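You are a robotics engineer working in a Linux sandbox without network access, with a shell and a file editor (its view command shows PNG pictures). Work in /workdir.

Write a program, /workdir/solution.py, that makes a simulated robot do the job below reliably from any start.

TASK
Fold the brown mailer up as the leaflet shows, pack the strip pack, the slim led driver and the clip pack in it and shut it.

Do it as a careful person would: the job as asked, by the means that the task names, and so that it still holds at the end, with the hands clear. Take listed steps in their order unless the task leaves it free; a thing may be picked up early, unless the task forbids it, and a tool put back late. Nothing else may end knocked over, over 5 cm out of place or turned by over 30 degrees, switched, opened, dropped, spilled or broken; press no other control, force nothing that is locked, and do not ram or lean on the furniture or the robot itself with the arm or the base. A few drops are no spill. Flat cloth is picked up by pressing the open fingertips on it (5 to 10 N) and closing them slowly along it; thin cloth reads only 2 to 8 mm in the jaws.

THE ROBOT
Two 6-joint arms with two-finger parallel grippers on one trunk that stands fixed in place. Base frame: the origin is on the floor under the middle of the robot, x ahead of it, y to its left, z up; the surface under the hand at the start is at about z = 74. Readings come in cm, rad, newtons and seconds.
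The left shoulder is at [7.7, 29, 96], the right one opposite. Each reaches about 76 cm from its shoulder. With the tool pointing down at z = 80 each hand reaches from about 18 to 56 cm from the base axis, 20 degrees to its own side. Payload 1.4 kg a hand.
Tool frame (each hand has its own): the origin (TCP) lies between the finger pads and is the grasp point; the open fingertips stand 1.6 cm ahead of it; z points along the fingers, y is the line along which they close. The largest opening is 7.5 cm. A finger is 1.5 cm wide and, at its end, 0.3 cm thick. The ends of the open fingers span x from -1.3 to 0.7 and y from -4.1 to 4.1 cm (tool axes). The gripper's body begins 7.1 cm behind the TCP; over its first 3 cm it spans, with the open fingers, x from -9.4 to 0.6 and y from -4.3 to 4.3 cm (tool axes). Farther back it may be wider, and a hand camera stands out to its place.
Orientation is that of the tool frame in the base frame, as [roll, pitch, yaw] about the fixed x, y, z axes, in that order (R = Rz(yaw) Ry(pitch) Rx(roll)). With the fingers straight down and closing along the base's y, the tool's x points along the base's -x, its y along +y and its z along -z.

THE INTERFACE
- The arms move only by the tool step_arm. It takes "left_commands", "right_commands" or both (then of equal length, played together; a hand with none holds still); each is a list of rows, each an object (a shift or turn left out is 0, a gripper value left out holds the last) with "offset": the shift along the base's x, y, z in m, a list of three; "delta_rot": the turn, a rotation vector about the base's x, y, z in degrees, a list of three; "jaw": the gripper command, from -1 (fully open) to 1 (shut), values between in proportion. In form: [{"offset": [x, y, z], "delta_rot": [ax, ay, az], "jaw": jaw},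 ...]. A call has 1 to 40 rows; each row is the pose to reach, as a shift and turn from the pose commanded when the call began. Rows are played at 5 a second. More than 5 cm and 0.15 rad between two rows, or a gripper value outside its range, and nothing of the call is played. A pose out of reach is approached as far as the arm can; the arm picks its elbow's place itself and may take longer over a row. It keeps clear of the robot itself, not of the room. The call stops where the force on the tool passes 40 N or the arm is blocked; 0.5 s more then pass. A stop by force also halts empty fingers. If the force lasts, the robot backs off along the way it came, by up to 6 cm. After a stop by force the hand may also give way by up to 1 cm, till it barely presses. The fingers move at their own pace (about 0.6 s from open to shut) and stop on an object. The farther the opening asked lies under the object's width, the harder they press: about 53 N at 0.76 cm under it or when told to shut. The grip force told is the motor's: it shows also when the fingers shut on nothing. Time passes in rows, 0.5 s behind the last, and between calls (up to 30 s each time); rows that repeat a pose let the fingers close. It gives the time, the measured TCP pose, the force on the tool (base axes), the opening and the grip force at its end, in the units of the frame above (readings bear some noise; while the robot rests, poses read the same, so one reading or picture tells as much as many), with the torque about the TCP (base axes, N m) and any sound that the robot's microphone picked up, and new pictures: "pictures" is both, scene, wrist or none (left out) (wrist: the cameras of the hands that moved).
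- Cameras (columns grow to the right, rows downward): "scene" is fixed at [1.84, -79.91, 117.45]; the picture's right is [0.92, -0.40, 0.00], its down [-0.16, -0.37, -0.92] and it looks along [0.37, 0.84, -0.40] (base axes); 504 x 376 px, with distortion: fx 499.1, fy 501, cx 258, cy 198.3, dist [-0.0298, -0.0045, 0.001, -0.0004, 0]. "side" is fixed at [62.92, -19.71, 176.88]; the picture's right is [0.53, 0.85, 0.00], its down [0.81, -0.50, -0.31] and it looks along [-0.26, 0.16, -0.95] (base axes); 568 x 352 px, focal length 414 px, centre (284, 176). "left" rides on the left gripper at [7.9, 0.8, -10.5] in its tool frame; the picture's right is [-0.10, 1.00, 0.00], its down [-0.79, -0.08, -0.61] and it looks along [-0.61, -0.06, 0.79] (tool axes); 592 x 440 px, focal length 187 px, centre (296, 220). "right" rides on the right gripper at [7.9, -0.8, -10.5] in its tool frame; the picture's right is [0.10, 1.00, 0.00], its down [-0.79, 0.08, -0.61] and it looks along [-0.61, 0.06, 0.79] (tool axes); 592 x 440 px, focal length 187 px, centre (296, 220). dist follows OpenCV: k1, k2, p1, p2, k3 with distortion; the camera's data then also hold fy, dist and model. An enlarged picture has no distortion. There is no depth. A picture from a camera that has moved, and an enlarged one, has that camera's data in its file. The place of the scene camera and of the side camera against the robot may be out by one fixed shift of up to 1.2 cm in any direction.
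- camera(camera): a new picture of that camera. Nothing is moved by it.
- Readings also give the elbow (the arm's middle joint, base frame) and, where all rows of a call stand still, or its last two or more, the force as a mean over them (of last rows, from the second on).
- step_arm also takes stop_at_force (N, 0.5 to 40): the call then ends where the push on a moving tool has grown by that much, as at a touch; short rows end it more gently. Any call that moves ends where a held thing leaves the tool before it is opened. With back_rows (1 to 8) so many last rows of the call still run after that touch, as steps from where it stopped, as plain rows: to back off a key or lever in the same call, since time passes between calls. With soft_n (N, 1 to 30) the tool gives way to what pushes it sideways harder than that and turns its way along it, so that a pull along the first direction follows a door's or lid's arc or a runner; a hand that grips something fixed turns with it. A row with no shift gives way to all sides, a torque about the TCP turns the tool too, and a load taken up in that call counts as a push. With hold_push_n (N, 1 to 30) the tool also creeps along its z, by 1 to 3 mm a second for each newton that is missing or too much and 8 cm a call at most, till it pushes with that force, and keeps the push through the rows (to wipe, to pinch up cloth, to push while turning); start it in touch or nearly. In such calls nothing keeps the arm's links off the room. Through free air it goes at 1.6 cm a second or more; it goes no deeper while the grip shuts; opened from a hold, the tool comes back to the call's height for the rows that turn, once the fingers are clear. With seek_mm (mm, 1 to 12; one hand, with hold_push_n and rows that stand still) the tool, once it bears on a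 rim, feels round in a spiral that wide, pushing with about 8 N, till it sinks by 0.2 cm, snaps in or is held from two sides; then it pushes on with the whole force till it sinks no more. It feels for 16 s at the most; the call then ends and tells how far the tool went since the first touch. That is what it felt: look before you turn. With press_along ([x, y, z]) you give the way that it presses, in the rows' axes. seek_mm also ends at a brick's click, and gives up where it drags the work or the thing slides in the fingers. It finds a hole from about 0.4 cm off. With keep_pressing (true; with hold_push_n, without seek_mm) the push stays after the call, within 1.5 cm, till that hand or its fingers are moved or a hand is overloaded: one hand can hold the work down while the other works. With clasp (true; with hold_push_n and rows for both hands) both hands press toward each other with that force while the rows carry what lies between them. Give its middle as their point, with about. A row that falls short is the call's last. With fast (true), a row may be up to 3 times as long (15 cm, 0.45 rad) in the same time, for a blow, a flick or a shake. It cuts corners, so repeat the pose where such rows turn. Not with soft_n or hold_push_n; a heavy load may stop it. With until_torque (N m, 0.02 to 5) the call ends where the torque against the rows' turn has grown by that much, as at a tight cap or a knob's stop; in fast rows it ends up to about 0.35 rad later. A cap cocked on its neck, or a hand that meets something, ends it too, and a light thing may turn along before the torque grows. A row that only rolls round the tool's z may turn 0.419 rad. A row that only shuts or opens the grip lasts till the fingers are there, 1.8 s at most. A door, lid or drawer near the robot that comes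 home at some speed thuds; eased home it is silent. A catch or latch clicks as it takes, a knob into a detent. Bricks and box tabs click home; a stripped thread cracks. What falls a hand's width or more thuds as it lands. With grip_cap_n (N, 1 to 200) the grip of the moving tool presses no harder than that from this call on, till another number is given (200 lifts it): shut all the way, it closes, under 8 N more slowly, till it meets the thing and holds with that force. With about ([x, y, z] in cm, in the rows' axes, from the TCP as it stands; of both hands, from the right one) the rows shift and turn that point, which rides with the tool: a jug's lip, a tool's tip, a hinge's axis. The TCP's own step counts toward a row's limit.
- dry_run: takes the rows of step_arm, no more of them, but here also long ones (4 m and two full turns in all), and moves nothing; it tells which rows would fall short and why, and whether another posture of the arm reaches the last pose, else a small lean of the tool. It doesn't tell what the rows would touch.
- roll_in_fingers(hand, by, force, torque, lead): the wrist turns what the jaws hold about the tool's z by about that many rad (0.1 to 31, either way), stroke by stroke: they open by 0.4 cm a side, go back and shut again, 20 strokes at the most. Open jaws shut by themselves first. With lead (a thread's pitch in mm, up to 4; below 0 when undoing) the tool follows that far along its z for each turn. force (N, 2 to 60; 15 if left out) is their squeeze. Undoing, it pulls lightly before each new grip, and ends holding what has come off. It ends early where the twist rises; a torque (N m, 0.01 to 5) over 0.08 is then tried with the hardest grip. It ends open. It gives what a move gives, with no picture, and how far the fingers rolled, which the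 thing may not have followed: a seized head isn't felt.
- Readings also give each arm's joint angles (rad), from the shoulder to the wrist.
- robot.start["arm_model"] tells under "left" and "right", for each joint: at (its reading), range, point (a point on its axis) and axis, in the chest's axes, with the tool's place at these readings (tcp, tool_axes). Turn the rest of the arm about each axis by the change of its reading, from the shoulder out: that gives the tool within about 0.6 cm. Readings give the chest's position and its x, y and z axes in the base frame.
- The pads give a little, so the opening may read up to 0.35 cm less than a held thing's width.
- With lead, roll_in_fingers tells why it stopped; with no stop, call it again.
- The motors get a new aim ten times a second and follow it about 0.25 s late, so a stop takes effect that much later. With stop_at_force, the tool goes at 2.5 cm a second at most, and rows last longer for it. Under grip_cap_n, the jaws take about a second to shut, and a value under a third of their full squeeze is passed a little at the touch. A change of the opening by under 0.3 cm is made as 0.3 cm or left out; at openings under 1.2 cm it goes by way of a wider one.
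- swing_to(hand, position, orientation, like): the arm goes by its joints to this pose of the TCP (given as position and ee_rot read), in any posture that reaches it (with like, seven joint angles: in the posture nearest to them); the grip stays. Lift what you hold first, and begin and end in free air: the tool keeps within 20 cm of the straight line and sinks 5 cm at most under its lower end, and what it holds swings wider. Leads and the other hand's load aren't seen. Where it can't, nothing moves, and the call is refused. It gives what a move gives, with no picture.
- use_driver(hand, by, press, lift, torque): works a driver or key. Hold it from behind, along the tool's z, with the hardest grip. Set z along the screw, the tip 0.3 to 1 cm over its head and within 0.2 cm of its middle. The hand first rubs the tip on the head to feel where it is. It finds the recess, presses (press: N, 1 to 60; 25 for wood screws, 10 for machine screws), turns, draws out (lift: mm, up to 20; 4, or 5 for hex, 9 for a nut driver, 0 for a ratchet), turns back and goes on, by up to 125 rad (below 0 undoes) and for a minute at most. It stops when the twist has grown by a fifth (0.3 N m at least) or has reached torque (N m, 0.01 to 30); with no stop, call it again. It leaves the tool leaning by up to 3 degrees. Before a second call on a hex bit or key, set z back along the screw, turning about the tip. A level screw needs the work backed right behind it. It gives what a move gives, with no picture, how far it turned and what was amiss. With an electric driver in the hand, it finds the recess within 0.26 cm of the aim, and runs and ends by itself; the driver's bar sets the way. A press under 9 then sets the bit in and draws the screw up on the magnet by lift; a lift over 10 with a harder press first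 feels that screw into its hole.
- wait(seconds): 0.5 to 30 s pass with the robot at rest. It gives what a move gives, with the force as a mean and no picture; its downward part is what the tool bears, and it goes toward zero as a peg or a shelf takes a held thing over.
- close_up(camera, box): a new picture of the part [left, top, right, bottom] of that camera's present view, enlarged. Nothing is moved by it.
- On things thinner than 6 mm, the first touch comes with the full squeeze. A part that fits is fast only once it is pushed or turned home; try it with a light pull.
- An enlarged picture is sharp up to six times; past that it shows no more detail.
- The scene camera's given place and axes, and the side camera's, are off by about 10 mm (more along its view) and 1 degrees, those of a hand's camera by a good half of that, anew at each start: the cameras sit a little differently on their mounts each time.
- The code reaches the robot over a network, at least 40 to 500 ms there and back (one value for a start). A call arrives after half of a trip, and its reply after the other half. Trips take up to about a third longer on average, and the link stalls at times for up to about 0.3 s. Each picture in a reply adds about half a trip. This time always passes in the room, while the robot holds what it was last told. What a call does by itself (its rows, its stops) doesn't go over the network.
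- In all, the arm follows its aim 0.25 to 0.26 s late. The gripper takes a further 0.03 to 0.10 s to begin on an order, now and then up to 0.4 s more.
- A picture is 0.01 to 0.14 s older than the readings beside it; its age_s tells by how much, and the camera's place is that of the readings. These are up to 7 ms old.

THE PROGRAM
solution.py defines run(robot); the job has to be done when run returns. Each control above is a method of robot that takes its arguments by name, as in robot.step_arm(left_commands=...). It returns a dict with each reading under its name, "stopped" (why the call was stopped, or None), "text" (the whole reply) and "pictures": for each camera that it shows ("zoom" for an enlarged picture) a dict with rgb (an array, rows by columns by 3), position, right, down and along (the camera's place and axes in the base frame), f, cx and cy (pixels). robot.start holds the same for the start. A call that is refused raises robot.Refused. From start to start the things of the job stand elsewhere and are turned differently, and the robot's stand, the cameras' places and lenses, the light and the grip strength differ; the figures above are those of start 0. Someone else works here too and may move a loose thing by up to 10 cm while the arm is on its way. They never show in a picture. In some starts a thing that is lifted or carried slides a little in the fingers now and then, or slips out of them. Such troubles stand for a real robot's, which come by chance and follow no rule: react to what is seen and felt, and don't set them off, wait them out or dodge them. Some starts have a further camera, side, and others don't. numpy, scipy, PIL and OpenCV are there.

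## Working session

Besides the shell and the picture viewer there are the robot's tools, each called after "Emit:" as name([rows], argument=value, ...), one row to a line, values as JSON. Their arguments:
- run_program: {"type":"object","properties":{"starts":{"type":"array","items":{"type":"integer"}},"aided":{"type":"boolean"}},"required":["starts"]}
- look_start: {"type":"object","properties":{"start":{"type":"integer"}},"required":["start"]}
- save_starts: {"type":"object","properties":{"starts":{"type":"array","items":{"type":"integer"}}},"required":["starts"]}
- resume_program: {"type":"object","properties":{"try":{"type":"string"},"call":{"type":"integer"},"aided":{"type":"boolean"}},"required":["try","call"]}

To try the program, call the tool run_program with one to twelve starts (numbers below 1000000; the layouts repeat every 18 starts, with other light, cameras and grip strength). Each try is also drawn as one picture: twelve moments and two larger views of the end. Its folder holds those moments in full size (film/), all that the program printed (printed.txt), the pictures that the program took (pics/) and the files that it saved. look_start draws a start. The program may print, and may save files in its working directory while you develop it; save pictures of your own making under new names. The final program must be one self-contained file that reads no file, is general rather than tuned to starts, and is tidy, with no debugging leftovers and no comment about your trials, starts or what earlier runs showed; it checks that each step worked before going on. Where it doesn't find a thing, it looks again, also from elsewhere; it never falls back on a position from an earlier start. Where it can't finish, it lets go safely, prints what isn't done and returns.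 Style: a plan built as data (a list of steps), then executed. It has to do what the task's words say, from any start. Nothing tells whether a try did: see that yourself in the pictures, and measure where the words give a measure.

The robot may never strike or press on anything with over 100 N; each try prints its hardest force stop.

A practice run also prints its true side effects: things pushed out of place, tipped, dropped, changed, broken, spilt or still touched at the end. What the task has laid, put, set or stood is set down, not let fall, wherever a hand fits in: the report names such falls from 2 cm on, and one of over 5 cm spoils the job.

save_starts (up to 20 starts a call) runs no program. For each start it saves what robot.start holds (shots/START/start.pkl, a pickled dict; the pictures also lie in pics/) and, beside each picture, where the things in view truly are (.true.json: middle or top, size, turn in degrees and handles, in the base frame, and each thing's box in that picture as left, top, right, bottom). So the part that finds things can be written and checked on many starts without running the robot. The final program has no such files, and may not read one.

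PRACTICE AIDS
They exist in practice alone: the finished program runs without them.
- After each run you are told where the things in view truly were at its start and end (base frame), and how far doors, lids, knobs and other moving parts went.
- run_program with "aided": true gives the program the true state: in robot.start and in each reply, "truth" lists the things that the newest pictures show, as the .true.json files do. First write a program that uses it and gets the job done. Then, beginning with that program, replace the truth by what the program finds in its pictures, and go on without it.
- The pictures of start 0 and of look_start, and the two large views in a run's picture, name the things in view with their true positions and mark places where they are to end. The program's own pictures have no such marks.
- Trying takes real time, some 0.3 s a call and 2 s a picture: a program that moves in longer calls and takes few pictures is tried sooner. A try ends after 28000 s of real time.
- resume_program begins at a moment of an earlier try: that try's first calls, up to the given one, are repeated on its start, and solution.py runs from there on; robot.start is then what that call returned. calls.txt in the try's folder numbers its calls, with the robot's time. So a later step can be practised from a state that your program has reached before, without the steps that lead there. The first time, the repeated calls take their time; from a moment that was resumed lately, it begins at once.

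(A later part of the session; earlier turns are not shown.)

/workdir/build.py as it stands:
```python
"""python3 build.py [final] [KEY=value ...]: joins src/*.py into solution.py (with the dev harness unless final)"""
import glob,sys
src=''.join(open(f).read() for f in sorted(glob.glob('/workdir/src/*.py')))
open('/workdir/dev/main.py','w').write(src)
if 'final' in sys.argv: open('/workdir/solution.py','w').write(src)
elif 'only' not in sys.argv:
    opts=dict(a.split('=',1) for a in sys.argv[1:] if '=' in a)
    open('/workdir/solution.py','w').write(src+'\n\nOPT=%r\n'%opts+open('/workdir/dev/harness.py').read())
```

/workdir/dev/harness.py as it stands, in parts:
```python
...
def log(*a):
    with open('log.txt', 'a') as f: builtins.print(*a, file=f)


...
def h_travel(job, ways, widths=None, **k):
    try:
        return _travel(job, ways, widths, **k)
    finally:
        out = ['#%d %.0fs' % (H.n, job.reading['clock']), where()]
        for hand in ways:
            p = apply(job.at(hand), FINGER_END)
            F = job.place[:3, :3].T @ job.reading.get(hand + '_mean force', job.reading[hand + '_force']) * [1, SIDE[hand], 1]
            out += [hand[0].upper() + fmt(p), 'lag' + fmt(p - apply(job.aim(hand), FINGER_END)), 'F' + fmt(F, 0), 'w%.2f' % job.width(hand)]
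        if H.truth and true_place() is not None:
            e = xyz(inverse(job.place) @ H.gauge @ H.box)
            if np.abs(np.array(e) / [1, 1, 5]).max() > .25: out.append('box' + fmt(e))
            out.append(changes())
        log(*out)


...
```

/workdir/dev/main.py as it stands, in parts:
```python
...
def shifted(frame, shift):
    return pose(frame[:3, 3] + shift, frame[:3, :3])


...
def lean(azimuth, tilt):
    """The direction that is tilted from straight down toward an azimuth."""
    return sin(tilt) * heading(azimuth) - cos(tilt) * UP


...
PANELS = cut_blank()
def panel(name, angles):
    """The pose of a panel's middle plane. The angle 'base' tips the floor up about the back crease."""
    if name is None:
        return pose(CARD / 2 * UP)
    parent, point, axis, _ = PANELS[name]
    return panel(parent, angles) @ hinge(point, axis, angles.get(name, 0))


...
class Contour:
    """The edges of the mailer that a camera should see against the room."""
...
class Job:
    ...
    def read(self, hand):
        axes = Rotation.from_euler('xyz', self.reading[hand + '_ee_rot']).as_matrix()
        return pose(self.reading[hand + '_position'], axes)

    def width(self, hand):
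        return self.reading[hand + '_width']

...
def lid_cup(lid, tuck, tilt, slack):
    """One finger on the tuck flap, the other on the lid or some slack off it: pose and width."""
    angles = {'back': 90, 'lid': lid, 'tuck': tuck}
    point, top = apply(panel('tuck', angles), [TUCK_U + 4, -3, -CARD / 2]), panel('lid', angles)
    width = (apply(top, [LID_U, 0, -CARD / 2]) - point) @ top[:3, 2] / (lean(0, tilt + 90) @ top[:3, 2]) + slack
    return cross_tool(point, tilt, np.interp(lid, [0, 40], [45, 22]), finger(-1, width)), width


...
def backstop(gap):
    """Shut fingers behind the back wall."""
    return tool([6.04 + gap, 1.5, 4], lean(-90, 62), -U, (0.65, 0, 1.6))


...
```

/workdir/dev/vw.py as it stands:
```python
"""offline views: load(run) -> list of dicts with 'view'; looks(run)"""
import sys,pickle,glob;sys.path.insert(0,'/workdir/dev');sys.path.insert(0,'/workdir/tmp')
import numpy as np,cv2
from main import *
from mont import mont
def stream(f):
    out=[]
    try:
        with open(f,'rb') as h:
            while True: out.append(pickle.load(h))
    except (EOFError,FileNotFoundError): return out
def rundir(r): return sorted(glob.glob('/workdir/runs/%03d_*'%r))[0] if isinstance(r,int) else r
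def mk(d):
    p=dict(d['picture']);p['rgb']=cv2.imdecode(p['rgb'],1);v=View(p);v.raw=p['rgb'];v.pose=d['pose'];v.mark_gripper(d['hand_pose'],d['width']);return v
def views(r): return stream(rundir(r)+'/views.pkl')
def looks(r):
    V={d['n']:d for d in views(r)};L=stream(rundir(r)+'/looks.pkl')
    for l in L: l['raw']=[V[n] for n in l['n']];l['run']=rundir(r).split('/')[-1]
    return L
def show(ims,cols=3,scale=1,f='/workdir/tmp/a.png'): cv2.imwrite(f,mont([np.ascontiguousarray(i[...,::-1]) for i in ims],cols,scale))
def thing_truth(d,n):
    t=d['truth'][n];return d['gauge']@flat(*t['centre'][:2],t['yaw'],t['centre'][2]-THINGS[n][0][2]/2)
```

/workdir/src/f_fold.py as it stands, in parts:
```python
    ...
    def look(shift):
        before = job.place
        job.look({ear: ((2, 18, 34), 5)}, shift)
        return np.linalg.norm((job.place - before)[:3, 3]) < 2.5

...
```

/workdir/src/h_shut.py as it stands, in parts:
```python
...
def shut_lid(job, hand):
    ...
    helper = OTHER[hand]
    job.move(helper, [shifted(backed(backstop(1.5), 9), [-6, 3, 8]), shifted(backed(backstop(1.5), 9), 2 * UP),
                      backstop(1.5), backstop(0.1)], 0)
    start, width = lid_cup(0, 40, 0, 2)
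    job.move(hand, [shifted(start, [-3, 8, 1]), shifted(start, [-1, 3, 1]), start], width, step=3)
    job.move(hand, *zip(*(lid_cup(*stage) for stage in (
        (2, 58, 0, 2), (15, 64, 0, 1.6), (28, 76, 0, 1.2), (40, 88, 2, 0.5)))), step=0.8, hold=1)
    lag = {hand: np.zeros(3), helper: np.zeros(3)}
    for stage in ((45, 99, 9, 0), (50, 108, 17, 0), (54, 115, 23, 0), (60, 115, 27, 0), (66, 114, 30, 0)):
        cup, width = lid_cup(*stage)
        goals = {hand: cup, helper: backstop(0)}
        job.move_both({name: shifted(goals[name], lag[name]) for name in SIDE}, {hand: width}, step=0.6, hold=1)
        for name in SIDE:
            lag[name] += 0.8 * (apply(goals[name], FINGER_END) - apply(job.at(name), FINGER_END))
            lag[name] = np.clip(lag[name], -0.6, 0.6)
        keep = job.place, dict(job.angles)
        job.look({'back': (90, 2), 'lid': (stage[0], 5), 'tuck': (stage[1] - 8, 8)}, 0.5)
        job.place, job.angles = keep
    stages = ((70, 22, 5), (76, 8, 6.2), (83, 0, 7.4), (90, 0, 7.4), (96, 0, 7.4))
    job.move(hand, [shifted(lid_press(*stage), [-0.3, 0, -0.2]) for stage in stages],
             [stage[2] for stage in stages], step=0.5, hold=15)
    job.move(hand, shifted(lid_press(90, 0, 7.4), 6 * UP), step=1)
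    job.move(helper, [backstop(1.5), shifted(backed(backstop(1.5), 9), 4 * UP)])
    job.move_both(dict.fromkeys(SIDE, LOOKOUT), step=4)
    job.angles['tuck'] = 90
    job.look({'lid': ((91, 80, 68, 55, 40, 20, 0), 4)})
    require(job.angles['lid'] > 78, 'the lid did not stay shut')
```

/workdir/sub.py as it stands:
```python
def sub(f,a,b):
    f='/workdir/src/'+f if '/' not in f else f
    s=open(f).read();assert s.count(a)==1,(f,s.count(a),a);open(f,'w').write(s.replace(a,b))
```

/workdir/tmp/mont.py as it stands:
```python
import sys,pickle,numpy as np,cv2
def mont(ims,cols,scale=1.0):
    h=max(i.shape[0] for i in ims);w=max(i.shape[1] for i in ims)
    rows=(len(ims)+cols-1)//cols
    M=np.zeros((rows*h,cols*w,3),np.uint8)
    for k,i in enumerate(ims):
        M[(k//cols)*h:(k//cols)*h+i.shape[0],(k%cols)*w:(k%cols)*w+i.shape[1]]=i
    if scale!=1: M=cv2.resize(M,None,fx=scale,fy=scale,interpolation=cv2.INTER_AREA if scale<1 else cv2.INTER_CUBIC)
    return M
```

Emit:
resume_program(try="084_start15", call=202, aided=true)

```text
start 15: the program ran to its end; ended at 376 s after 26 calls; force stops 0; side effects: mailer left front ear is still touched; mailer left back ear is still touched; picture: runs/085_start15/film.png
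truly, at the start (base frame, cm): brown mailer middle [32.9, -2.9, 74.1], turned -103.0 degrees; strip pack middle [31.5, -38.4, 74.8], turned 74.0 degrees; brown mailer inside top [33.3, -3.0, 74.3], turned -103.0 degrees; slim led driver middle [28.6, 34.2, 74.9], turned 127.0 degrees; clip pack middle [53.6, 17.9, 74.8], turned 3.0 degrees; brown mailer right outer wall middle [29.9, -15.7, 74.1], turned to -0.0 degrees (shut 90.0, open 0.0); brown mailer left front ear middle [26.9, 11.0, 74.1], turned to -0.0 degrees (shut 90.0, open 0.0); brown mailer left outer wall middle [36.0, 10.0, 74.1], turned to -0.0 degrees (shut 90.0, open 0.0); brown mailer right wall top middle [29.0, -19.3, 74.1], turned to 0.0 degrees (shut 90.0, open 0.0); brown mailer left wall top middle [36.8, 13.5, 74.1], turned to 0.0 degrees (shut 90.0, open 0.0); brown mailer right back ear middle [39.0, -16.8, 74.1], turned to 0.0 degrees (shut 90.0, open 0.0); brown mailer right inner wall middle [28.2, -22.8, 74.1], turned to 0.0 degrees (shut 90.0, open 0.0); brown mailer left inner wall middle [37.7, 17.1, 74.1], turned to 0.0 degrees (shut 90.0, open 0.0); brown mailer right front ear middle [21.2, -12.6, 74.1], turned to -0.0 degrees (shut 90.0, open 0.0); brown mailer front wall middle [24.0, -0.7, 74.1], turned to 0.0 degrees (shut 90.0, open 0.0); brown mailer back wall middle [41.9, -5.0, 74.1], turned to -0.0 degrees (shut 90.0, open 0.0)
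truly, at the end (base frame, cm): brown mailer middle [40.7, 1.7, 74.1], turned -89.0 degrees; strip pack middle [41.1, -42.7, 74.8], turned -179.0 degrees; brown mailer inside top [41.1, 1.7, 74.3], turned -89.0 degrees; slim led driver middle [40.0, 35.8, 74.9], turned -179.0 degrees; clip pack middle [39.6, 44.1, 74.8], turned 1.0 degrees; brown mailer left front ear middle [37.2, 11.1, 77.4], turned to 91.7 degrees (shut 90.0, open 0.0); brown mailer right wall top middle [40.8, -7.8, 80.9], turned to 88.9 degrees (shut 90.0, open 0.0); brown mailer left back ear middle [44.0, 11.1, 77.5], turned to 91.8 degrees (shut 90.0, open 0.0); brown mailer left outer wall middle [40.5, 14.9, 74.2], turned to 0.1 degrees (shut 90.0, open 0.0); brown mailer right inner wall middle [40.8, -7.5, 77.6], turned to 90.5 degrees (shut 90.0, open 0.0); brown mailer right outer wall middle [40.8, -8.2, 77.5], turned to 89.6 degrees (shut 90.0, open 0.0); brown mailer right front ear middle [37.5, -7.9, 77.4], turned to 89.5 degrees (shut 90.0, open 0.0); brown mailer right lid wing middle [47.2, -9.4, 86.6], turned to 0.0 degrees (shut 90.0, open 0.0); brown mailer left wall top middle [40.5, 18.6, 74.2], turned to -0.0 degrees (shut 90.0, open 0.0); brown mailer front wall middle [34.7, 1.6, 77.5], turned to 88.4 degrees (shut 90.0, open 0.0); brown mailer back wall middle [46.7, 1.8, 77.5], turned to 88.1 degrees (shut 90.0, open 0.0)
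truly, parts that move: brown mailer right outer wall turns from 90 (shut) to 0 (open) degrees: -0 at the start, -0.1 to 90.4 on the way, 89.6 at the end; brown mailer left front ear turns from 90 (shut) to 0 (open) degrees: -0 at the start, -0 to 172 on the way, 91.7 at the end; brown mailer left outer wall turns from 90 (shut) to 0 (open) degrees: -0 at the start, -0 to 1.1 on the way, 0.1 at the end; brown mailer right wall top turns from 90 (shut) to 0 (open) degrees: 0 at the start, 0 to 99.7 on the way, 88.9 at the end; brown mailer left wall top turns from 90 (shut) to 0 (open) degrees: 0 at the start, 0 to 0 on the way, -0 at the end; brown mailer right back ear turns from 90 (shut) to 0 (open) degrees: 0 at the start, -78.8 to 172 on the way, 89.5 at the end; brown mailer right inner wall turns from 90 (shut) to 0 (open) degrees: 0 at the start, 0 to 108.6 on the way, 90.5 at the end; brown mailer left inner wall turns from 90 (shut) to 0 (open) degrees: 0 at the start, 0 to 0 on the way, -0 at the end
```

Emit:
resume_program(try="084_start21", call=396, aided=true)

```text
start 21: the program ran to its end; ended at 716 s after 24 calls; force stops 0; side effects: none; picture: runs/086_start21/film.png
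truly, at the start (base frame, cm): brown mailer middle [26.8, -10.4, 74.1], turned -112.0 degrees; strip pack middle [27.2, -47.9, 74.8], turned 175.0 degrees; brown mailer inside top [27.2, -10.5, 74.3], turned -112.0 degrees; slim led driver middle [25.6, 18.3, 74.9], turned 8.0 degrees; clip pack middle [52.5, -0.6, 74.8], turned -145.0 degrees; brown mailer left outer wall middle [31.8, 1.8, 74.1], turned to -0.0 degrees (shut 90.0, open 0.0); brown mailer left front ear middle [22.9, 4.3, 74.1], turned to -0.0 degrees (shut 90.0, open 0.0); brown mailer left wall top middle [33.2, 5.2, 74.1], turned to 0.0 degrees (shut 90.0, open 0.0); brown mailer left inner wall middle [34.6, 8.6, 74.1], turned to 0.0 degrees (shut 90.0, open 0.0); brown mailer left back ear middle [39.8, -2.6, 74.1], turned to 0.0 degrees (shut 90.0, open 0.0); brown mailer front wall middle [18.3, -6.9, 74.1], turned to 0.0 degrees (shut 90.0, open 0.0); brown mailer right back ear middle [30.6, -25.1, 74.1], turned to 0.0 degrees (shut 90.0, open 0.0); brown mailer right outer wall middle [21.8, -22.6, 74.1], turned to -0.0 degrees (shut 90.0, open 0.0); brown mailer right wall top middle [20.4, -26.0, 74.1], turned to 0.0 degrees (shut 90.0, open 0.0); brown mailer right inner wall middle [19.0, -29.4, 74.1], turned to 0.0 degrees (shut 90.0, open 0.0); brown mailer right lid wing middle [39.6, -27.7, 74.1], turned to 0.0 degrees (shut 90.0, open 0.0)
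truly, at the end (base frame, cm): brown mailer middle [40.5, -0.1, 74.1], turned -89.0 degrees; strip pack middle [37.5, 0.3, 75.1], turned -95.0 degrees; brown mailer inside top [40.9, -0.1, 74.3], turned -89.0 degrees; slim led driver middle [43.5, 2.3, 75.2], turned -90.0 degrees; clip pack middle [42.5, -4.3, 75.1], turned -179.0 degrees; brown mailer left lid wing middle [40.1, 8.2, 82.4], turned to 99.7 degrees (shut 90.0, open 0.0); brown mailer left wall top middle [40.4, 9.5, 80.8], turned to 93.1 degrees (shut 90.0, open 0.0); brown mailer right lid wing middle [40.4, -8.2, 82.4], turned to 103.0 degrees (shut 90.0, open 0.0); brown mailer tuck flap middle [34.2, -0.2, 87.3], turned to 45.2 degrees (shut 90.0, open 0.0); brown mailer right wall top middle [40.7, -9.6, 80.9], turned to 89.0 degrees (shut 90.0, open 0.0); brown mailer left front ear middle [37.2, 9.4, 77.3], turned to 89.5 degrees (shut 90.0, open 0.0); brown mailer left outer wall middle [40.4, 9.8, 77.5], turned to 89.6 degrees (shut 90.0, open 0.0); brown mailer left inner wall middle [40.4, 9.1, 77.5], turned to 86.3 degrees (shut 90.0, open 0.0); brown mailer lid middle [41.7, 0.0, 84.3], turned to 51.8 degrees (shut 90.0, open 0.0); brown mailer right outer wall middle [40.7, -9.9, 77.5], turned to 89.6 degrees (shut 90.0, open 0.0); brown mailer left back ear middle [43.6, 9.5, 77.3], turned to 89.5 degrees (shut 90.0, open 0.0)
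truly, parts that move: brown mailer left outer wall turns from 90 (shut) to 0 (open) degrees: -0 at the start, -0 to 90.4 on the way, 89.6 at the end; brown mailer left front ear turns from 90 (shut) to 0 (open) degrees: -0 at the start, -0 to 172 on the way, 89.5 at the end; brown mailer left wall top turns from 90 (shut) to 0 (open) degrees: 0 at the start, 0 to 99.6 on the way, 93.1 at the end; brown mailer left inner wall turns from 90 (shut) to 0 (open) degrees: 0 at the start, 0 to 100.1 on the way, 86.3 at the end; brown mailer left back ear turns from 90 (shut) to 0 (open) degrees: 0 at the start, -78.6 to 172 on the way, 89.5 at the end; brown mailer front wall turns from 90 (shut) to 0 (open) degrees: 0 at the start, 0 to 92.3 on the way, 90.9 at the end; brown mailer right back ear turns from 90 (shut) to 0 (open) degrees: 0 at the start, -78.9 to 163.5 on the way, 89.5 at the end; brown mailer right outer wall turns from 90 (shut) to 0 (open) degrees: -0 at the start, -0.1 to 90.4 on the way, 89.6 at the end
STOPPED shut the lid Trouble('the lid did not stay shut')
```

```bash
cd /workdir && ./F 085_start15 "zz" >/dev/null; grep -v dry_run runs/085_start15/log.txt | sed -n '10,30p' | cut -c1-170; echo; grep -v dry_run runs/086_start21/log.txt | sed 's/ st\[.*//' | cut -c1-190 | sed -n '4,18p'; python3 - <<'E'
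import sys; sys.path.insert(0,'/workdir/dev')
from vw import *
L=looks(86)
ims=[]
for l in (L[1],L[3]):
    for d in l['raw']:
        v=mk(d); im=v.raw.copy()
        frames=np.array([l['place']@panel(n,{**l['before'][1],**l['angles']}) for n in PANELS])
        c=Contour(v,v.pose,frames)
        for p in c.pixels: cv2.circle(im,tuple(int(round(x)) for x in p),1,(255,0,0),-1)
        ims.append(im)
show(ims,2)
E
```

```text
#213 358s roll_side:1285 R[-1.4 7.9 4.8] lag[0.3 -0.6 0.5] F[0 1 0] w7.03 Router=90 Rtop=74 Rinner=12
#214 360s roll_side:1288 R[-1.1 7.9 3.8] lag[0.2 -0.4 0.2] F[-2 3 3] w4.03 Rtop=100 Rinner=27
#215 361s roll_side:1290 R[-0.9 7.5 2.6] lag[0.4 -0.4 0.3] F[-3 3 6] w4.65 Rinner=35
#216 362s squeeze_side:1296 R[-0.9 7.7 1.6] lag[0.5 -0.3 0.2] F[-3 3 4] w4.06 Rinner=47
#217 364s squeeze_side:1297 R[-0.8 9.1 1.4] lag[0.5 -0.4 0.3] F[-0 -1 8] w1.06 Rtop=70 Rinner=109
#218 366s squeeze_side:1298/grip:739 R[-0.8 9.3 1.4] lag[0.5 -0.3 0.3] F[0 -0 6] w0.86 Rtop=74 Rinner=106
#219 367s seat_side:1307 R[-1.0 9.4 1.2] lag[0.4 -0.2 0.1] F[-0 -0 3] w2.97 Rtop=79 Rinner=100
#220 368s seat_side:1308 R[-0.9 9.4 8.7] lag[0.1 -0.1 -0.3] F[0 -0 -2] w2.97 
#221 369s seat_side:1309 R[-0.4 9.0 8.6] lag[0.1 -0.2 -0.1] F[-2 2 1] w0.00 box[0.2 -0.3 -0.2] 
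  LOOK seat_side:1310 0.2s err[0.04 0.15 -0.29] 
#224 371s seat_side:1311 R[-0.5 9.0 7.7] lag[0.0 -0.2 -0.0] F[1 -1 2] w0.00 
#225 372s seat_side:1312/settle:756 R[-0.6 9.1 7.5] lag[-0.0 -0.2 -0.2] F[1 -1 -0] w0.00 
   !! #226 step_arm ['heard: click, click']
#226 374s seat_side:1313 R[-0.5 9.1 6.6] lag[-0.0 -0.2 0.8] F[-4 2 23] w0.00 Rtop=89 Rinner=91
#227 375s seat_side:1315 R[-0.4 9.0 8.9] lag[0.1 -0.1 -0.3] F[2 -1 -1] w0.00 
=== call 228, 376 s: hold the right side
final {'Router': 90, 'Lfe': 92, 'Louter': 0, 'Rtop': 89, 'Ltop': 0, 'Rbe': 90, 'Rinner': 90, 'Linner': 0, 'Rfe': 90, 'front': 88, 'back': 88, 'Lbe': 92, 'Rwing': 0, 'lid'

#399 691s shut_lid:1725 R[-1.6 -3.4 13.9] lag[0.2 -0.4 0.5] F[1 0 4] w5.81 lid=33 tuck=85
#400 693s shut_lid:1731 L[6.5 1.5 3.9] lag[-0.1 -0.0 -0.1] F[3 -1 -1] w0.00 R[-2.3 -3.2 12.4] lag[-0.1 -0.2 0.1] F[1 -1 2] w5.14 lid=44 tuck=89
  LOOK shut_lid:1736 0.2s err[-0.37 0.12 0.61] back 91/91 lid 46/44 tuck 89/89 
#403 694s shut_lid:1731 L[6.6 1.5 4.0] lag[-0.1 -0.0 -0.1] F[-2 -0 -1] w0.00 R[-2.6 -3.1 11.2] lag[-0.5 -0.3 -0.0] F[0 -3 2] w4.76 lid=52 tuck=91
  LOOK shut_lid:1736 0.2s err[-0.39 0.08 0.28] back 90/91 lid 55/52 tuck 90/91 
#406 696s shut_lid:1731 L[6.6 1.5 4.0] lag[-0.1 -0.1 -0.2] F[1 0 -2] w0.00 R[-2.7 -3.0 10.4] lag[-0.9 -0.3 -0.2] F[-1 -3 3] w4.30 lid=58 tuck=96
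  LOOK shut_lid:1736 0.2s err[0.47 0.03 -1.79] back 84/91 lid 66/58 tuck 108/96 NOTE 
#409 699s shut_lid:1731 L[6.8 1.5 4.0] lag[0.1 -0.0 -0.1] F[3 -1 -3] w0.00 R[-2.7 -3.0 9.7] lag[-0.8 -0.3 -0.2] F[-5 2 1] w4.39 front=90 lid=61 tuck=99
  LOOK shut_lid:1736 0.2s err[0.00 0.01 -0.23] back 87/91 lid 67/61 tuck 107/99 
#412 701s shut_lid:1731 L[6.9 1.5 4.0] lag[0.3 -0.0 -0.2] F[5 -1 -2] w0.00 R[-2.8 -3.0 8.8] lag[-0.7 -0.3 -0.2] F[-5 2 4] w4.63 box[0.3 0.0 0.6] lid=66 tuck=97
  LOOK shut_lid:1736 0.1s err[-0.26 0.09 0.42] back 90/91 lid 69/66 tuck 106/97 
#415 708s shut_lid:1739 R[-5.0 -3.4 6.8] lag[0.5 -0.4 0.7] F[-2 3 11] w7.37 box[0.3 0.0 0.9] lid=87 tuck=44
#416 710s shut_lid:1741 R[-5.2 -3.0 12.8] lag[0.1 0.0 -0.2] F[-2 1 -2] w7.38 box[-0.1 -0.0 1.9] lid=52
#417 712s shut_lid:1742 L[8.0 9.4 11.9] lag[-0.1 -0.1 -0.3] F[-2 -0 -1] w0.00 box[-0.1 -0.0 1.9] tuck=45
#418 715s shut_lid:1743 L[-7.0 15.0 21.0] lag[0.0 -0.0 -0.0] F[3 1 1] w0.00 R[-6.9 15.0 21.0] lag[0.1 0.0 -0.0] F[3 -0 1] w7.38 box[-0.1 -0.0 2.0] 
```

View /workdir/tmp/a.png

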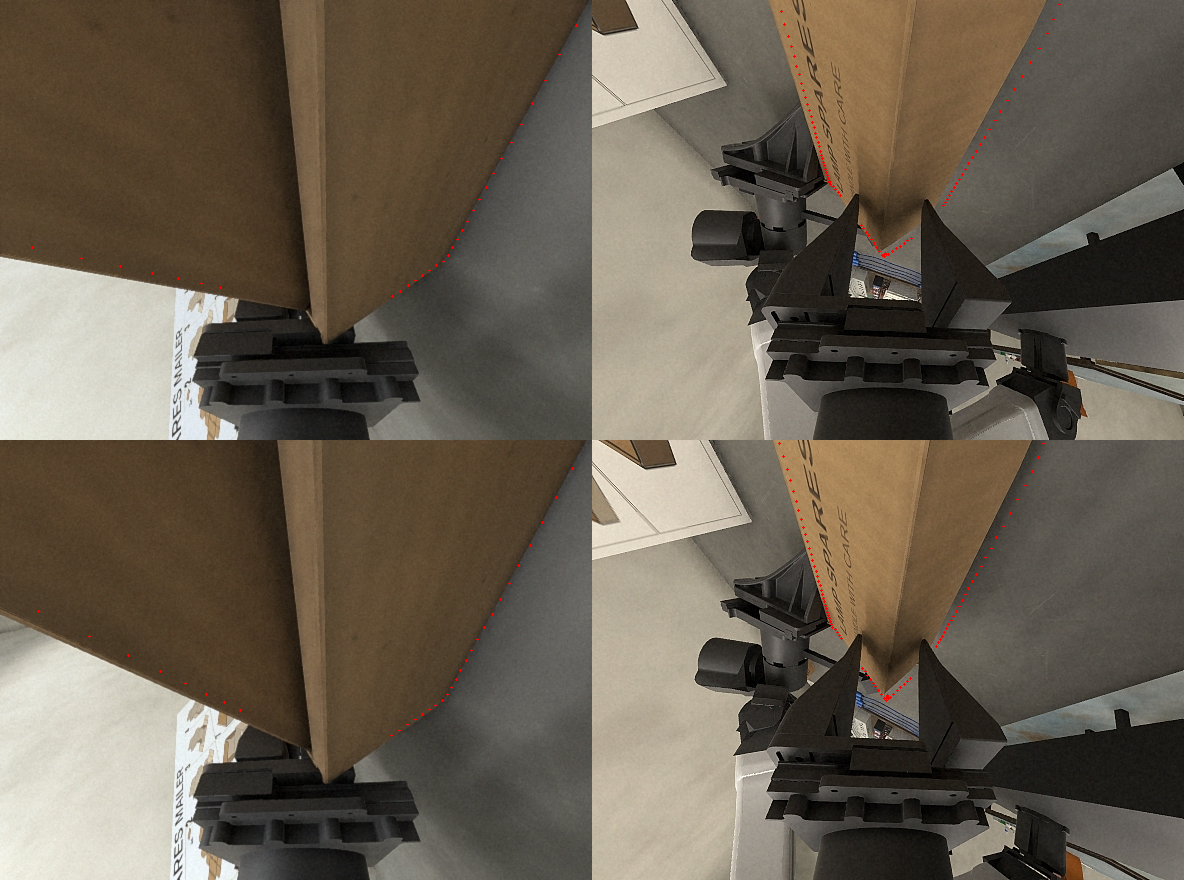

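```bash
cd /workdir && python3 - <<'E'
from sub import sub
sub('h_shut.py', '''        keep = job.place, dict(job.angles)
        job.look({'back': (90, 2), 'lid': (stage[0], 5), 'tuck': (stage[1] - 8, 8)}, 0.5)
        job.place, job.angles = keep
''', '')
sub('h_shut.py', '''((45, 99, 9, 0), (50, 108, 17, 0), (54, 115, 23, 0), (60, 115, 27, 0), (66, 114, 30, 0))''', '''((45, 99, 9, 0), (49, 108, 17, -0.2), (52, 115, 23, -0.55), (60, 115, 27, -0.6), (66, 114, 30, -0.6))''')
s=open('dev/harness.py').read()
s=s.replace("""'w%.2f' % job.width(hand)]""","""'w%.2f' % job.width(hand) + ('g%.0f' % job.reading[hand + '_grasp_force'] if job.width(hand) > 1.4 and job.reading[hand + '_grasp_force'] > 1 else '')]""")
open('dev/harness.py','w').write(s)
E
cat > LID <<'E'
#!/bin/bash
for r in "$@"; do d=$(ls -d runs/$(printf %03d $r)_*); for x in $d; do echo "## $x"; grep "shut_lid\|cup_lid\|raise_lid\|STOPPED" $x/log.txt | grep -v dry_run | sed 's/ \(st\|sl\|cl\)\[[^]]*\]//g; s/[a-z_]*_lid:[0-9]*//; s/#[0-9]* [0-9]*s//' | sed -n '3,$p' | cut -c1-170; done; done
E
chmod +x LID; python3 build.py; grep "=== .*shut the lid" runs/084_start{13,24,22}/log.txt runs/081_start12/log.txt
```

```text
runs/084_start13/log.txt:=== call 335, 552 s: shut the lid
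runs/084_start24/log.txt:=== call 385, 670 s: shut the lid
runs/084_start22/log.txt:=== call 381, 752 s: shut the lid
runs/081_start12/log.txt:=== call 378, 662 s: shut the lid
```

Emit:
resume_program(try="084_start21", call=396, aided=true)

```text
start 21: the program ran to its end; ended at 712 s after 14 calls; force stops 0; side effects: none; picture: runs/087_start21/film.png
truly, at the start (base frame, cm): brown mailer middle [26.8, -10.4, 74.1], turned -112.0 degrees; strip pack middle [27.2, -47.9, 74.8], turned 175.0 degrees; brown mailer inside top [27.2, -10.5, 74.3], turned -112.0 degrees; slim led driver middle [25.6, 18.3, 74.9], turned 8.0 degrees; clip pack middle [52.5, -0.6, 74.8], turned -145.0 degrees; brown mailer left outer wall middle [31.8, 1.8, 74.1], turned to -0.0 degrees (shut 90.0, open 0.0); brown mailer left front ear middle [22.9, 4.3, 74.1], turned to -0.0 degrees (shut 90.0, open 0.0); brown mailer left wall top middle [33.2, 5.2, 74.1], turned to 0.0 degrees (shut 90.0, open 0.0); brown mailer left inner wall middle [34.6, 8.6, 74.1], turned to 0.0 degrees (shut 90.0, open 0.0); brown mailer left back ear middle [39.8, -2.6, 74.1], turned to 0.0 degrees (shut 90.0, open 0.0); brown mailer front wall middle [18.3, -6.9, 74.1], turned to 0.0 degrees (shut 90.0, open 0.0); brown mailer right back ear middle [30.6, -25.1, 74.1], turned to 0.0 degrees (shut 90.0, open 0.0); brown mailer right outer wall middle [21.8, -22.6, 74.1], turned to -0.0 degrees (shut 90.0, open 0.0); brown mailer right wall top middle [20.4, -26.0, 74.1], turned to 0.0 degrees (shut 90.0, open 0.0); brown mailer right inner wall middle [19.0, -29.4, 74.1], turned to 0.0 degrees (shut 90.0, open 0.0); brown mailer right lid wing middle [39.6, -27.7, 74.1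], turned to 0.0 degrees (shut 90.0, open 0.0)
truly, at the end (base frame, cm): brown mailer middle [40.6, -0.1, 74.1], turned -90.0 degrees; strip pack middle [37.6, 0.3, 75.1], turned -96.0 degrees; brown mailer inside top [41.0, -0.1, 74.3], turned -90.0 degrees; slim led driver middle [43.6, 2.3, 75.2], turned -90.0 degrees; clip pack middle [42.6, -4.3, 75.1], turned -180.0 degrees; brown mailer left lid wing middle [40.3, 8.2, 82.4], turned to 99.7 degrees (shut 90.0, open 0.0); brown mailer left wall top middle [40.6, 9.4, 80.8], turned to 93.1 degrees (shut 90.0, open 0.0); brown mailer right lid wing middle [40.4, -8.2, 82.4], turned to 103.0 degrees (shut 90.0, open 0.0); brown mailer tuck flap middle [34.3, -0.1, 87.4], turned to 44.8 degrees (shut 90.0, open 0.0); brown mailer right wall top middle [40.7, -9.6, 80.9], turned to 89.0 degrees (shut 90.0, open 0.0); brown mailer left outer wall middle [40.6, 9.8, 77.5], turned to 89.6 degrees (shut 90.0, open 0.0); brown mailer left inner wall middle [40.6, 9.0, 77.5], turned to 86.3 degrees (shut 90.0, open 0.0); brown mailer lid middle [41.8, -0.1, 84.3], turned to 51.9 degrees (shut 90.0, open 0.0); brown mailer right outer wall middle [40.7, -9.9, 77.5], turned to 89.6 degrees (shut 90.0, open 0.0); brown mailer front wall middle [34.8, -0.1, 77.5], turned to 90.9 degrees (shut 90.0, open 0.0); brown mailer back wall middle [46.5, -0.1, 77.5], turned to 91.1 degrees (shut 90.0, open 0.0)
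truly, parts that move: brown mailer left outer wall turns from 90 (shut) to 0 (open) degrees: -0 at the start, -0 to 89.6 on the way, 89.6 at the end; brown mailer left front ear turns from 90 (shut) to 0 (open) degrees: -0 at the start, -0 to -0 on the way, -0 at the end; brown mailer left wall top turns from 90 (shut) to 0 (open) degrees: 0 at the start, 0 to 93.2 on the way, 93.1 at the end; brown mailer left inner wall turns from 90 (shut) to 0 (open) degrees: 0 at the start, 0 to 86.3 on the way, 86.3 at the end; brown mailer left back ear turns from 90 (shut) to 0 (open) degrees: 0 at the start, 0 to 0 on the way, 0 at the end; brown mailer front wall turns from 90 (shut) to 0 (open) degrees: 0 at the start, 0 to 91.1 on the way, 90.9 at the end; brown mailer right back ear turns from 90 (shut) to 0 (open) degrees: 0 at the start, 0 to 0 on the way, 0 at the end; brown mailer right outer wall turns from 90 (shut) to 0 (open) degrees: -0 at the start, -0 to 89.6 on the way, 89.6 at the end
STOPPED shut the lid Trouble('the lid did not stay shut')
```

```bash
cd /workdir && ./LID 87
```

```text
## runs/087_start21
  R[-1.6 -3.4 13.8] lag[0.2 -0.4 0.4] F[1 -1 3] w5.82 lid=34 tuck=86
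  L[6.6 1.5 4.0] lag[-0.0 -0.0 -0.0] F[-0 -0 0] w0.00 R[-2.3 -3.3 12.4] lag[-0.1 -0.3 0.2] F[2 -2 3] w5.14g2 lid=43 tuck=91
  L[6.6 1.5 4.0] lag[-0.0 0.0 -0.1] F[-1 -0 -1] w0.00 R[-2.6 -3.1 11.4] lag[-0.3 -0.3 0.0] F[-2 0 2] w4.33 lid=52 tuck=94
  L[6.7 1.4 4.0] lag[0.0 -0.1 -0.1] F[3 -1 -2] w0.00 R[-2.8 -2.9 10.6] lag[-0.7 -0.2 -0.2] F[-2 0 2] w3.59g1 lid=59 tuck=96
  L[6.8 1.5 4.0] lag[0.2 -0.0 -0.1] F[5 -2 -2] w0.00 R[-3.0 -2.9 9.6] lag[-0.8 -0.1 -0.1] F[-3 1 5] w4.00g2 lid=64
  L[6.8 1.5 4.0] lag[0.4 -0.0 -0.1] F[7 -2 -2] w0.00 R[-3.2 -2.9 8.5] lag[-0.8 -0.0 -0.2] F[-5 0 5] w4.01g3 box[0.3 -0.0 1.1] front=91 lid=71 tuck=93
  R[-5.0 -3.3 6.7] lag[0.6 -0.3 0.7] F[-1 1 13] w7.34 lid=87 tuck=43
  R[-5.2 -3.0 12.8] lag[0.1 0.0 -0.2] F[0 -0 -2] w7.36 lid=53 tuck=44
  L[8.1 9.4 11.9] lag[-0.0 -0.0 -0.3] F[-1 -1 -1] w0.00 
  L[-6.9 14.9 21.0] lag[0.1 -0.1 -0.0] F[1 1 -0] w0.00 R[-6.8 15.0 20.9] lag[0.2 0.0 -0.1] F[3 -1 0] w7.36 box[0.0 -0.0 1.3] 
  LOOK  0.8s err[0.16 0.01 -0.27] lid 54/52 
STOPPED shut the lid Trouble('the lid did not stay shut')
```

```bash
cd /workdir && python3 - <<'E'
from sub import sub
sub('h_shut.py', '''((45, 99, 9, 0), (49, 108, 17, -0.2), (52, 115, 23, -0.55), (60, 115, 27, -0.6), (66, 114, 30, -0.6)):
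        cup, width = lid_cup(*stage)
        goals = {hand: cup, helper: backstop(0)}''', '''((44, 99, 9, 0.2), (47, 108, 17, 0.4), (50, 115, 21, 0.6), (53, 115, 23, 0.6), (60, 115, 27, 0.6),
                  (66, 114, 30, 0.4)):
        cup, width = lid_cup(*stage[:3], 0)
        goals = {hand: shifted(cup, stage[3] * lean(0, stage[0])), helper: backstop(0)}''')
sub('h_shut.py', '''np.clip(lag[name], -0.6, 0.6)''', '''np.clip(lag[name], -1.2, 1.2)''')
E
python3 build.py
```

```text
(no output)
```

Emit:
resume_program(try="084_start21", call=396, aided=true)

```text
start 21: the program ran to its end; ended at 717 s after 18 calls; force stops 0; side effects: none; picture: runs/088_start21/film.png
truly, at the start (base frame, cm): brown mailer middle [26.8, -10.4, 74.1], turned -112.0 degrees; strip pack middle [27.2, -47.9, 74.8], turned 175.0 degrees; brown mailer inside top [27.2, -10.5, 74.3], turned -112.0 degrees; slim led driver middle [25.6, 18.3, 74.9], turned 8.0 degrees; clip pack middle [52.5, -0.6, 74.8], turned -145.0 degrees; brown mailer left outer wall middle [31.8, 1.8, 74.1], turned to -0.0 degrees (shut 90.0, open 0.0); brown mailer left front ear middle [22.9, 4.3, 74.1], turned to -0.0 degrees (shut 90.0, open 0.0); brown mailer left wall top middle [33.2, 5.2, 74.1], turned to 0.0 degrees (shut 90.0, open 0.0); brown mailer left inner wall middle [34.6, 8.6, 74.1], turned to 0.0 degrees (shut 90.0, open 0.0); brown mailer left back ear middle [39.8, -2.6, 74.1], turned to 0.0 degrees (shut 90.0, open 0.0); brown mailer front wall middle [18.3, -6.9, 74.1], turned to 0.0 degrees (shut 90.0, open 0.0); brown mailer right back ear middle [30.6, -25.1, 74.1], turned to 0.0 degrees (shut 90.0, open 0.0); brown mailer right outer wall middle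 [21.8, -22.6, 74.1], turned to -0.0 degrees (shut 90.0, open 0.0); brown mailer right wall top middle [20.4, -26.0, 74.1], turned to 0.0 degrees (shut 90.0, open 0.0); brown mailer right inner wall middle [19.0, -29.4, 74.1], turned to 0.0 degrees (shut 90.0, open 0.0); brown mailer right lid wing middle [39.6, -27.7, 74.1], turned to 0.0 degrees (shut 90.0, open 0.0)
truly, at the end (base frame, cm): brown mailer middle [40.5, -0.1, 74.1], turned -90.0 degrees; strip pack middle [37.5, 0.2, 75.1], turned -96.0 degrees; brown mailer inside top [40.9, -0.1, 74.3], turned -90.0 degrees; slim led driver middle [43.5, 2.2, 75.2], turned -90.0 degrees; clip pack middle [42.5, -4.4, 75.1], turned -179.0 degrees; brown mailer left wall top middle [40.5, 9.4, 80.8], turned to 93.2 degrees (shut 90.0, open 0.0); brown mailer right wall top middle [40.6, -9.6, 80.9], turned to 89.1 degrees (shut 90.0, open 0.0); brown mailer left outer wall middle [40.5, 9.7, 77.5], turned to 89.6 degrees (shut 90.0, open 0.0); brown mailer left lid wing middle [40.5, 8.2, 78.3], turned to 99.7 degrees (shut 90.0, open 0.0); brown mailer left inner wall middle [40.5, 9.0, 77.5], turned to 86.2 degrees (shut 90.0, open 0.0); brown mailer right outer wall middle [40.6, -10.0, 77.5], turned to 89.6 degrees (shut 90.0, open 0.0); brown mailer right lid wing middle [40.6, -8.2, 78.3], turned to 103.0 degrees (shut 90.0, open 0.0); brown mailer right inner wall middle [40.6, -9.2, 77.6], turned to 90.3 degrees (shut 90.0, open 0.0); brown mailer lid middle [40.6, -0.1, 80.8], turned to 89.8 degrees (shut 90.0, open 0.0); brown mailer tuck flap middle [34.9, -0.1, 77.7], turned to 89.8 degrees (shut 90.0, open 0.0); brown mailer front wall middle [34.6, -0.1, 77.5], turned to 89.2 degrees (shut 90.0,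 open 0.0)
truly, parts that move: brown mailer left outer wall turns from 90 (shut) to 0 (open) degrees: -0 at the start, -0 to 89.6 on the way, 89.6 at the end; brown mailer left front ear turns from 90 (shut) to 0 (open) degrees: -0 at the start, -0 to -0 on the way, -0 at the end; brown mailer left wall top turns from 90 (shut) to 0 (open) degrees: 0 at the start, 0 to 93.2 on the way, 93.2 at the end; brown mailer left inner wall turns from 90 (shut) to 0 (open) degrees: 0 at the start, 0 to 86.2 on the way, 86.2 at the end; brown mailer left back ear turns from 90 (shut) to 0 (open) degrees: 0 at the start, 0 to 0 on the way, 0 at the end; brown mailer front wall turns from 90 (shut) to 0 (open) degrees: 0 at the start, 0 to 89.5 on the way, 89.2 at the end; brown mailer right back ear turns from 90 (shut) to 0 (open) degrees: 0 at the start, 0 to 0 on the way, 0 at the end; brown mailer right outer wall turns from 90 (shut) to 0 (open) degrees: -0 at the start, -0 to 89.6 on the way, 89.6 at the end
```

Emit:
resume_program(try="084_start13", call=335, aided=true)

```text
start 13: the program ran to its end; ended at 591 s after 18 calls; force stops 0; side effects: none; picture: runs/089_start13/film.png
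truly, at the start (base frame, cm): brown mailer middle [31.2, 5.3, 74.1], turned -84.0 degrees; strip pack middle [30.7, -30.0, 74.8], turned -147.0 degrees; brown mailer inside top [31.6, 5.4, 74.3], turned -84.0 degrees; slim led driver middle [39.2, 48.0, 74.9], turned 138.0 degrees; clip pack middle [46.9, 36.3, 74.8], turned 102.0 degrees; brown mailer right front ear middle [23.4, -7.7, 74.1], turned to -0.0 degrees (shut 90.0, open 0.0); brown mailer right outer wall middle [32.6, -7.8, 74.1], turned to -0.0 degrees (shut 90.0, open 0.0); brown mailer front wall middle [22.1, 4.4, 74.1], turned to 0.0 degrees (shut 90.0, open 0.0); brown mailer right wall top middle [33.0, -11.5, 74.1], turned to 0.0 degrees (shut 90.0, open 0.0); brown mailer right inner wall middle [33.4, -15.1, 74.1], turned to 0.0 degrees (shut 90.0, open 0.0); brown mailer right back ear middle [41.6, -5.8, 74.1], turned to 0.0 degrees (shut 90.0, open 0.0); brown mailer back wall middle [40.5, 6.3, 74.1], turned to -0.0 degrees (shut 90.0, open 0.0); brown mailer left front ear middle [20.9, 16.5, 74.1], turned to -0.0 degrees (shut 90.0, open 0.0); brown mailer left outer wall middle [29.9, 18.5, 74.1], turned to -0.0 degrees (shut 90.0, open 0.0); brown mailer right lid wing middle [50.7, -3.9, 74.1], turned to 0.0 degrees (shut 90.0, open 0.0); blue plug middle [26.3, 75.8, 74.7], turned -90.0 degrees
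truly, at the end (base frame, cm): brown mailer middle [40.3, -0.9, 74.1], turned -90.0 degrees; strip pack middle [37.7, -0.7, 75.1], turned -94.0 degrees; slim led driver middle [43.3, 2.2, 75.2], turned 90.0 degrees; clip pack middle [42.1, -4.5, 75.1], turned 1.0 degrees; brown mailer left wall top middle [40.3, 8.6, 80.8], turned to 92.9 degrees (shut 90.0, open 0.0); brown mailer right wall top middle [40.3, -10.4, 80.8], turned to 92.4 degrees (shut 90.0, open 0.0); brown mailer left front ear middle [37.0, 8.6, 77.4], turned to 89.5 degrees (shut 90.0, open 0.0); brown mailer right front ear middle [37.0, -10.4, 77.4], turned to 89.5 degrees (shut 90.0, open 0.0); brown mailer left outer wall middle [40.3, 8.9, 77.5], turned to 89.6 degrees (shut 90.0, open 0.0); brown mailer right outer wall middle [40.3, -10.8, 77.5], turned to 89.6 degrees (shut 90.0, open 0.0); brown mailer left lid wing middle [40.4, 7.4, 78.2], turned to 99.0 degrees (shut 90.0, open 0.0); brown mailer left inner wall middle [40.3, 8.2, 77.5], turned to 86.4 degrees (shut 90.0, open 0.0); brown mailer right lid wing middle [40.4, -9.0, 78.2], turned to 102.9 degrees (shut 90.0, open 0.0); brown mailer right inner wall middle [40.3, -10.0, 77.5], turned to 87.0 degrees (shut 90.0, open 0.0); brown mailer left back ear middle [43.5, 8.6, 77.3], turned to 89.5 degrees (shut 90.0, open 0.0); brown mailer lid middle [40.3, -0.9, 80.6], turned to 91.2 degrees (shut 90.0, open 0.0)
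truly, parts that move: brown mailer right front ear turns from 90 (shut) to 0 (open) degrees: -0 at the start, -0 to 172 on the way, 89.5 at the end; brown mailer right outer wall turns from 90 (shut) to 0 (open) degrees: -0 at the start, -0.1 to 90.4 on the way, 89.6 at the end; brown mailer front wall turns from 90 (shut) to 0 (open) degrees: 0 at the start, 0 to 91.7 on the way, 89.2 at the end; brown mailer right wall top turns from 90 (shut) to 0 (open) degrees: 0 at the start, 0 to 99.2 on the way, 92.4 at the end; brown mailer right inner wall turns from 90 (shut) to 0 (open) degrees: 0 at the start, 0 to 104.5 on the way, 87 at the end; brown mailer right back ear turns from 90 (shut) to 0 (open) degrees: 0 at the start, -79.2 to 172 on the way, 89.5 at the end; brown mailer back wall turns from 90 (shut) to 0 (open) degrees: -0 at the start, -0 to 161.8 on the way, 91.1 at the end; brown mailer left front ear turns from 90 (shut) to 0 (open) degrees: -0 at the start, -0 to 172 on the way, 89.5 at the end
```

```bash
cd /workdir && ./LID 88 89
```

```text
## runs/088_start21
  R[-1.6 -3.4 13.8] lag[0.2 -0.4 0.4] F[1 -1 3] w5.82 lid=34 tuck=86
  L[6.6 1.5 4.0] lag[-0.0 0.0 -0.0] F[-1 -0 0] w0.00 R[-2.1 -3.3 12.5] lag[-0.1 -0.3 0.2] F[2 -1 3] w5.04g2 lid=43 tuck=92
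  L[6.6 1.5 4.0] lag[0.0 0.0 -0.1] F[-0 0 0] w0.00 R[-2.3 -3.1 11.4] lag[-0.5 -0.3 -0.1] F[-2 0 1] w4.40g1 lid=51 tuck=97
  L[6.7 1.4 4.0] lag[0.1 -0.1 -0.1] F[2 -1 -2] w0.00 R[-2.1 -3.0 10.6] lag[-1.0 -0.2 -0.3] F[0 -3 3] w4.24g1 lid=55 tuck=104
  L[6.8 1.5 4.0] lag[0.2 -0.1 -0.1] F[5 -1 -2] w0.00 R[-2.0 -3.0 10.2] lag[-1.1 -0.2 -0.4] F[-3 -1 1] w4.24g2 lid=58 tuck=107
  L[6.8 1.5 4.0] lag[0.4 -0.1 -0.1] F[6 -2 -2] w0.00 R[-2.0 -3.0 9.3] lag[-1.1 -0.2 -0.5] F[-2 -2 2] w4.56g1 lid=62 tuck=109
  L[6.8 1.5 4.0] lag[0.5 -0.1 -0.1] F[6 -1 -3] w0.00 R[-2.1 -3.0 8.6] lag[-0.9 -0.2 -0.4] F[-2 -2 2] w4.87 lid=66
  R[-4.7 -3.4 6.4] lag[0.9 -0.4 0.4] F[1 -0 4] w7.39 box[-0.0 -0.0 1.3] lid=90 tuck=90
  R[-5.2 -2.9 12.8] lag[0.1 0.1 -0.2] F[-2 1 -1] w7.38 
  L[8.1 9.4 11.9] lag[-0.1 -0.0 -0.3] F[1 -0 -3] w0.00 
  L[-7.1 14.9 20.9] lag[-0.1 -0.1 -0.1] F[2 -0 0] w0.00 R[-6.9 15.0 20.9] lag[0.1 -0.0 -0.1] F[1 0 -1] w7.38 box[-0.1 -0.0 1.3] 
  LOOK  0.7s err[0.16 0.01 -0.33] lid 94/90 
## runs/089_start13
  R[-1.9 -3.4 13.7] lag[-0.0 -0.4 0.2] F[1 -2 4] w5.74 lid=38 tuck=88
  L[6.6 1.5 3.8] lag[0.0 -0.0 -0.2] F[3 1 -1] w0.00 R[-2.3 -3.3 12.2] lag[-0.3 -0.3 -0.1] F[2 -1 2] w4.83g1 lid=45 tuck=97
  L[6.7 1.6 3.9] lag[0.1 0.1 -0.3] F[4 -1 -2] w0.00 R[-2.3 -3.2 11.4] lag[-0.7 -0.5 -0.2] F[0 -3 2] w4.56 lid=50 tuck=104
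  L[6.7 1.5 3.9] lag[0.2 0.0 -0.3] F[6 -1 -3] w0.00 R[-2.0 -3.1 10.7] lag[-1.0 -0.6 -0.4] F[-2 -2 3] w4.26g1 lid=54 tuck=114
  L[6.8 1.5 3.9] lag[0.4 0.0 -0.4] F[7 -1 -3] w0.00 R[-2.0 -3.1 10.3] lag[-1.1 -0.6 -0.5] F[-1 -2 3] w4.29g1 box[0.2 -0.1 1.4] lid=57
  L[7.0 1.6 4.0] lag[0.8 0.1 -0.4] F[7 -2 -2] w0.00 R[-2.0 -2.9 9.3] lag[-1.1 -0.5 -0.6] F[-4 -0 3] w4.52g2 box[0.5 -0.2 2.6] lid=64 tuck=112
  L[6.9 1.5 4.0] lag[1.0 0.1 -0.4] F[8 1 -2] w0.00 R[-2.1 -2.8 8.7] lag[-0.9 -0.3 -0.5] F[-3 2 2] w4.86 box[0.5 -0.2 3.0] lid=67
  R[-4.6 -3.5 6.4] lag[1.0 -0.5 0.4] F[-0 0 9] w7.45 box[-0.4 -0.2 2.0] lid=91 tuck=88
  R[-5.2 -3.0 12.8] lag[0.1 -0.0 -0.3] F[0 -0 -2] w7.45 box[-0.4 -0.2 2.0] 
  L[8.1 9.4 11.8] lag[-0.0 -0.0 -0.4] F[-1 0 -2] w0.00 box[-0.4 -0.2 2.0] 
  L[-6.9 15.1 20.9] lag[0.1 0.1 -0.1] F[2 1 1] w0.00 R[-6.9 14.9 20.9] lag[0.1 -0.1 -0.1] F[2 0 0] w7.45 box[-0.4 -0.2 2.0] 
  LOOK  0.7s err[0.10 0.00 0.06] lid 94/91 
```

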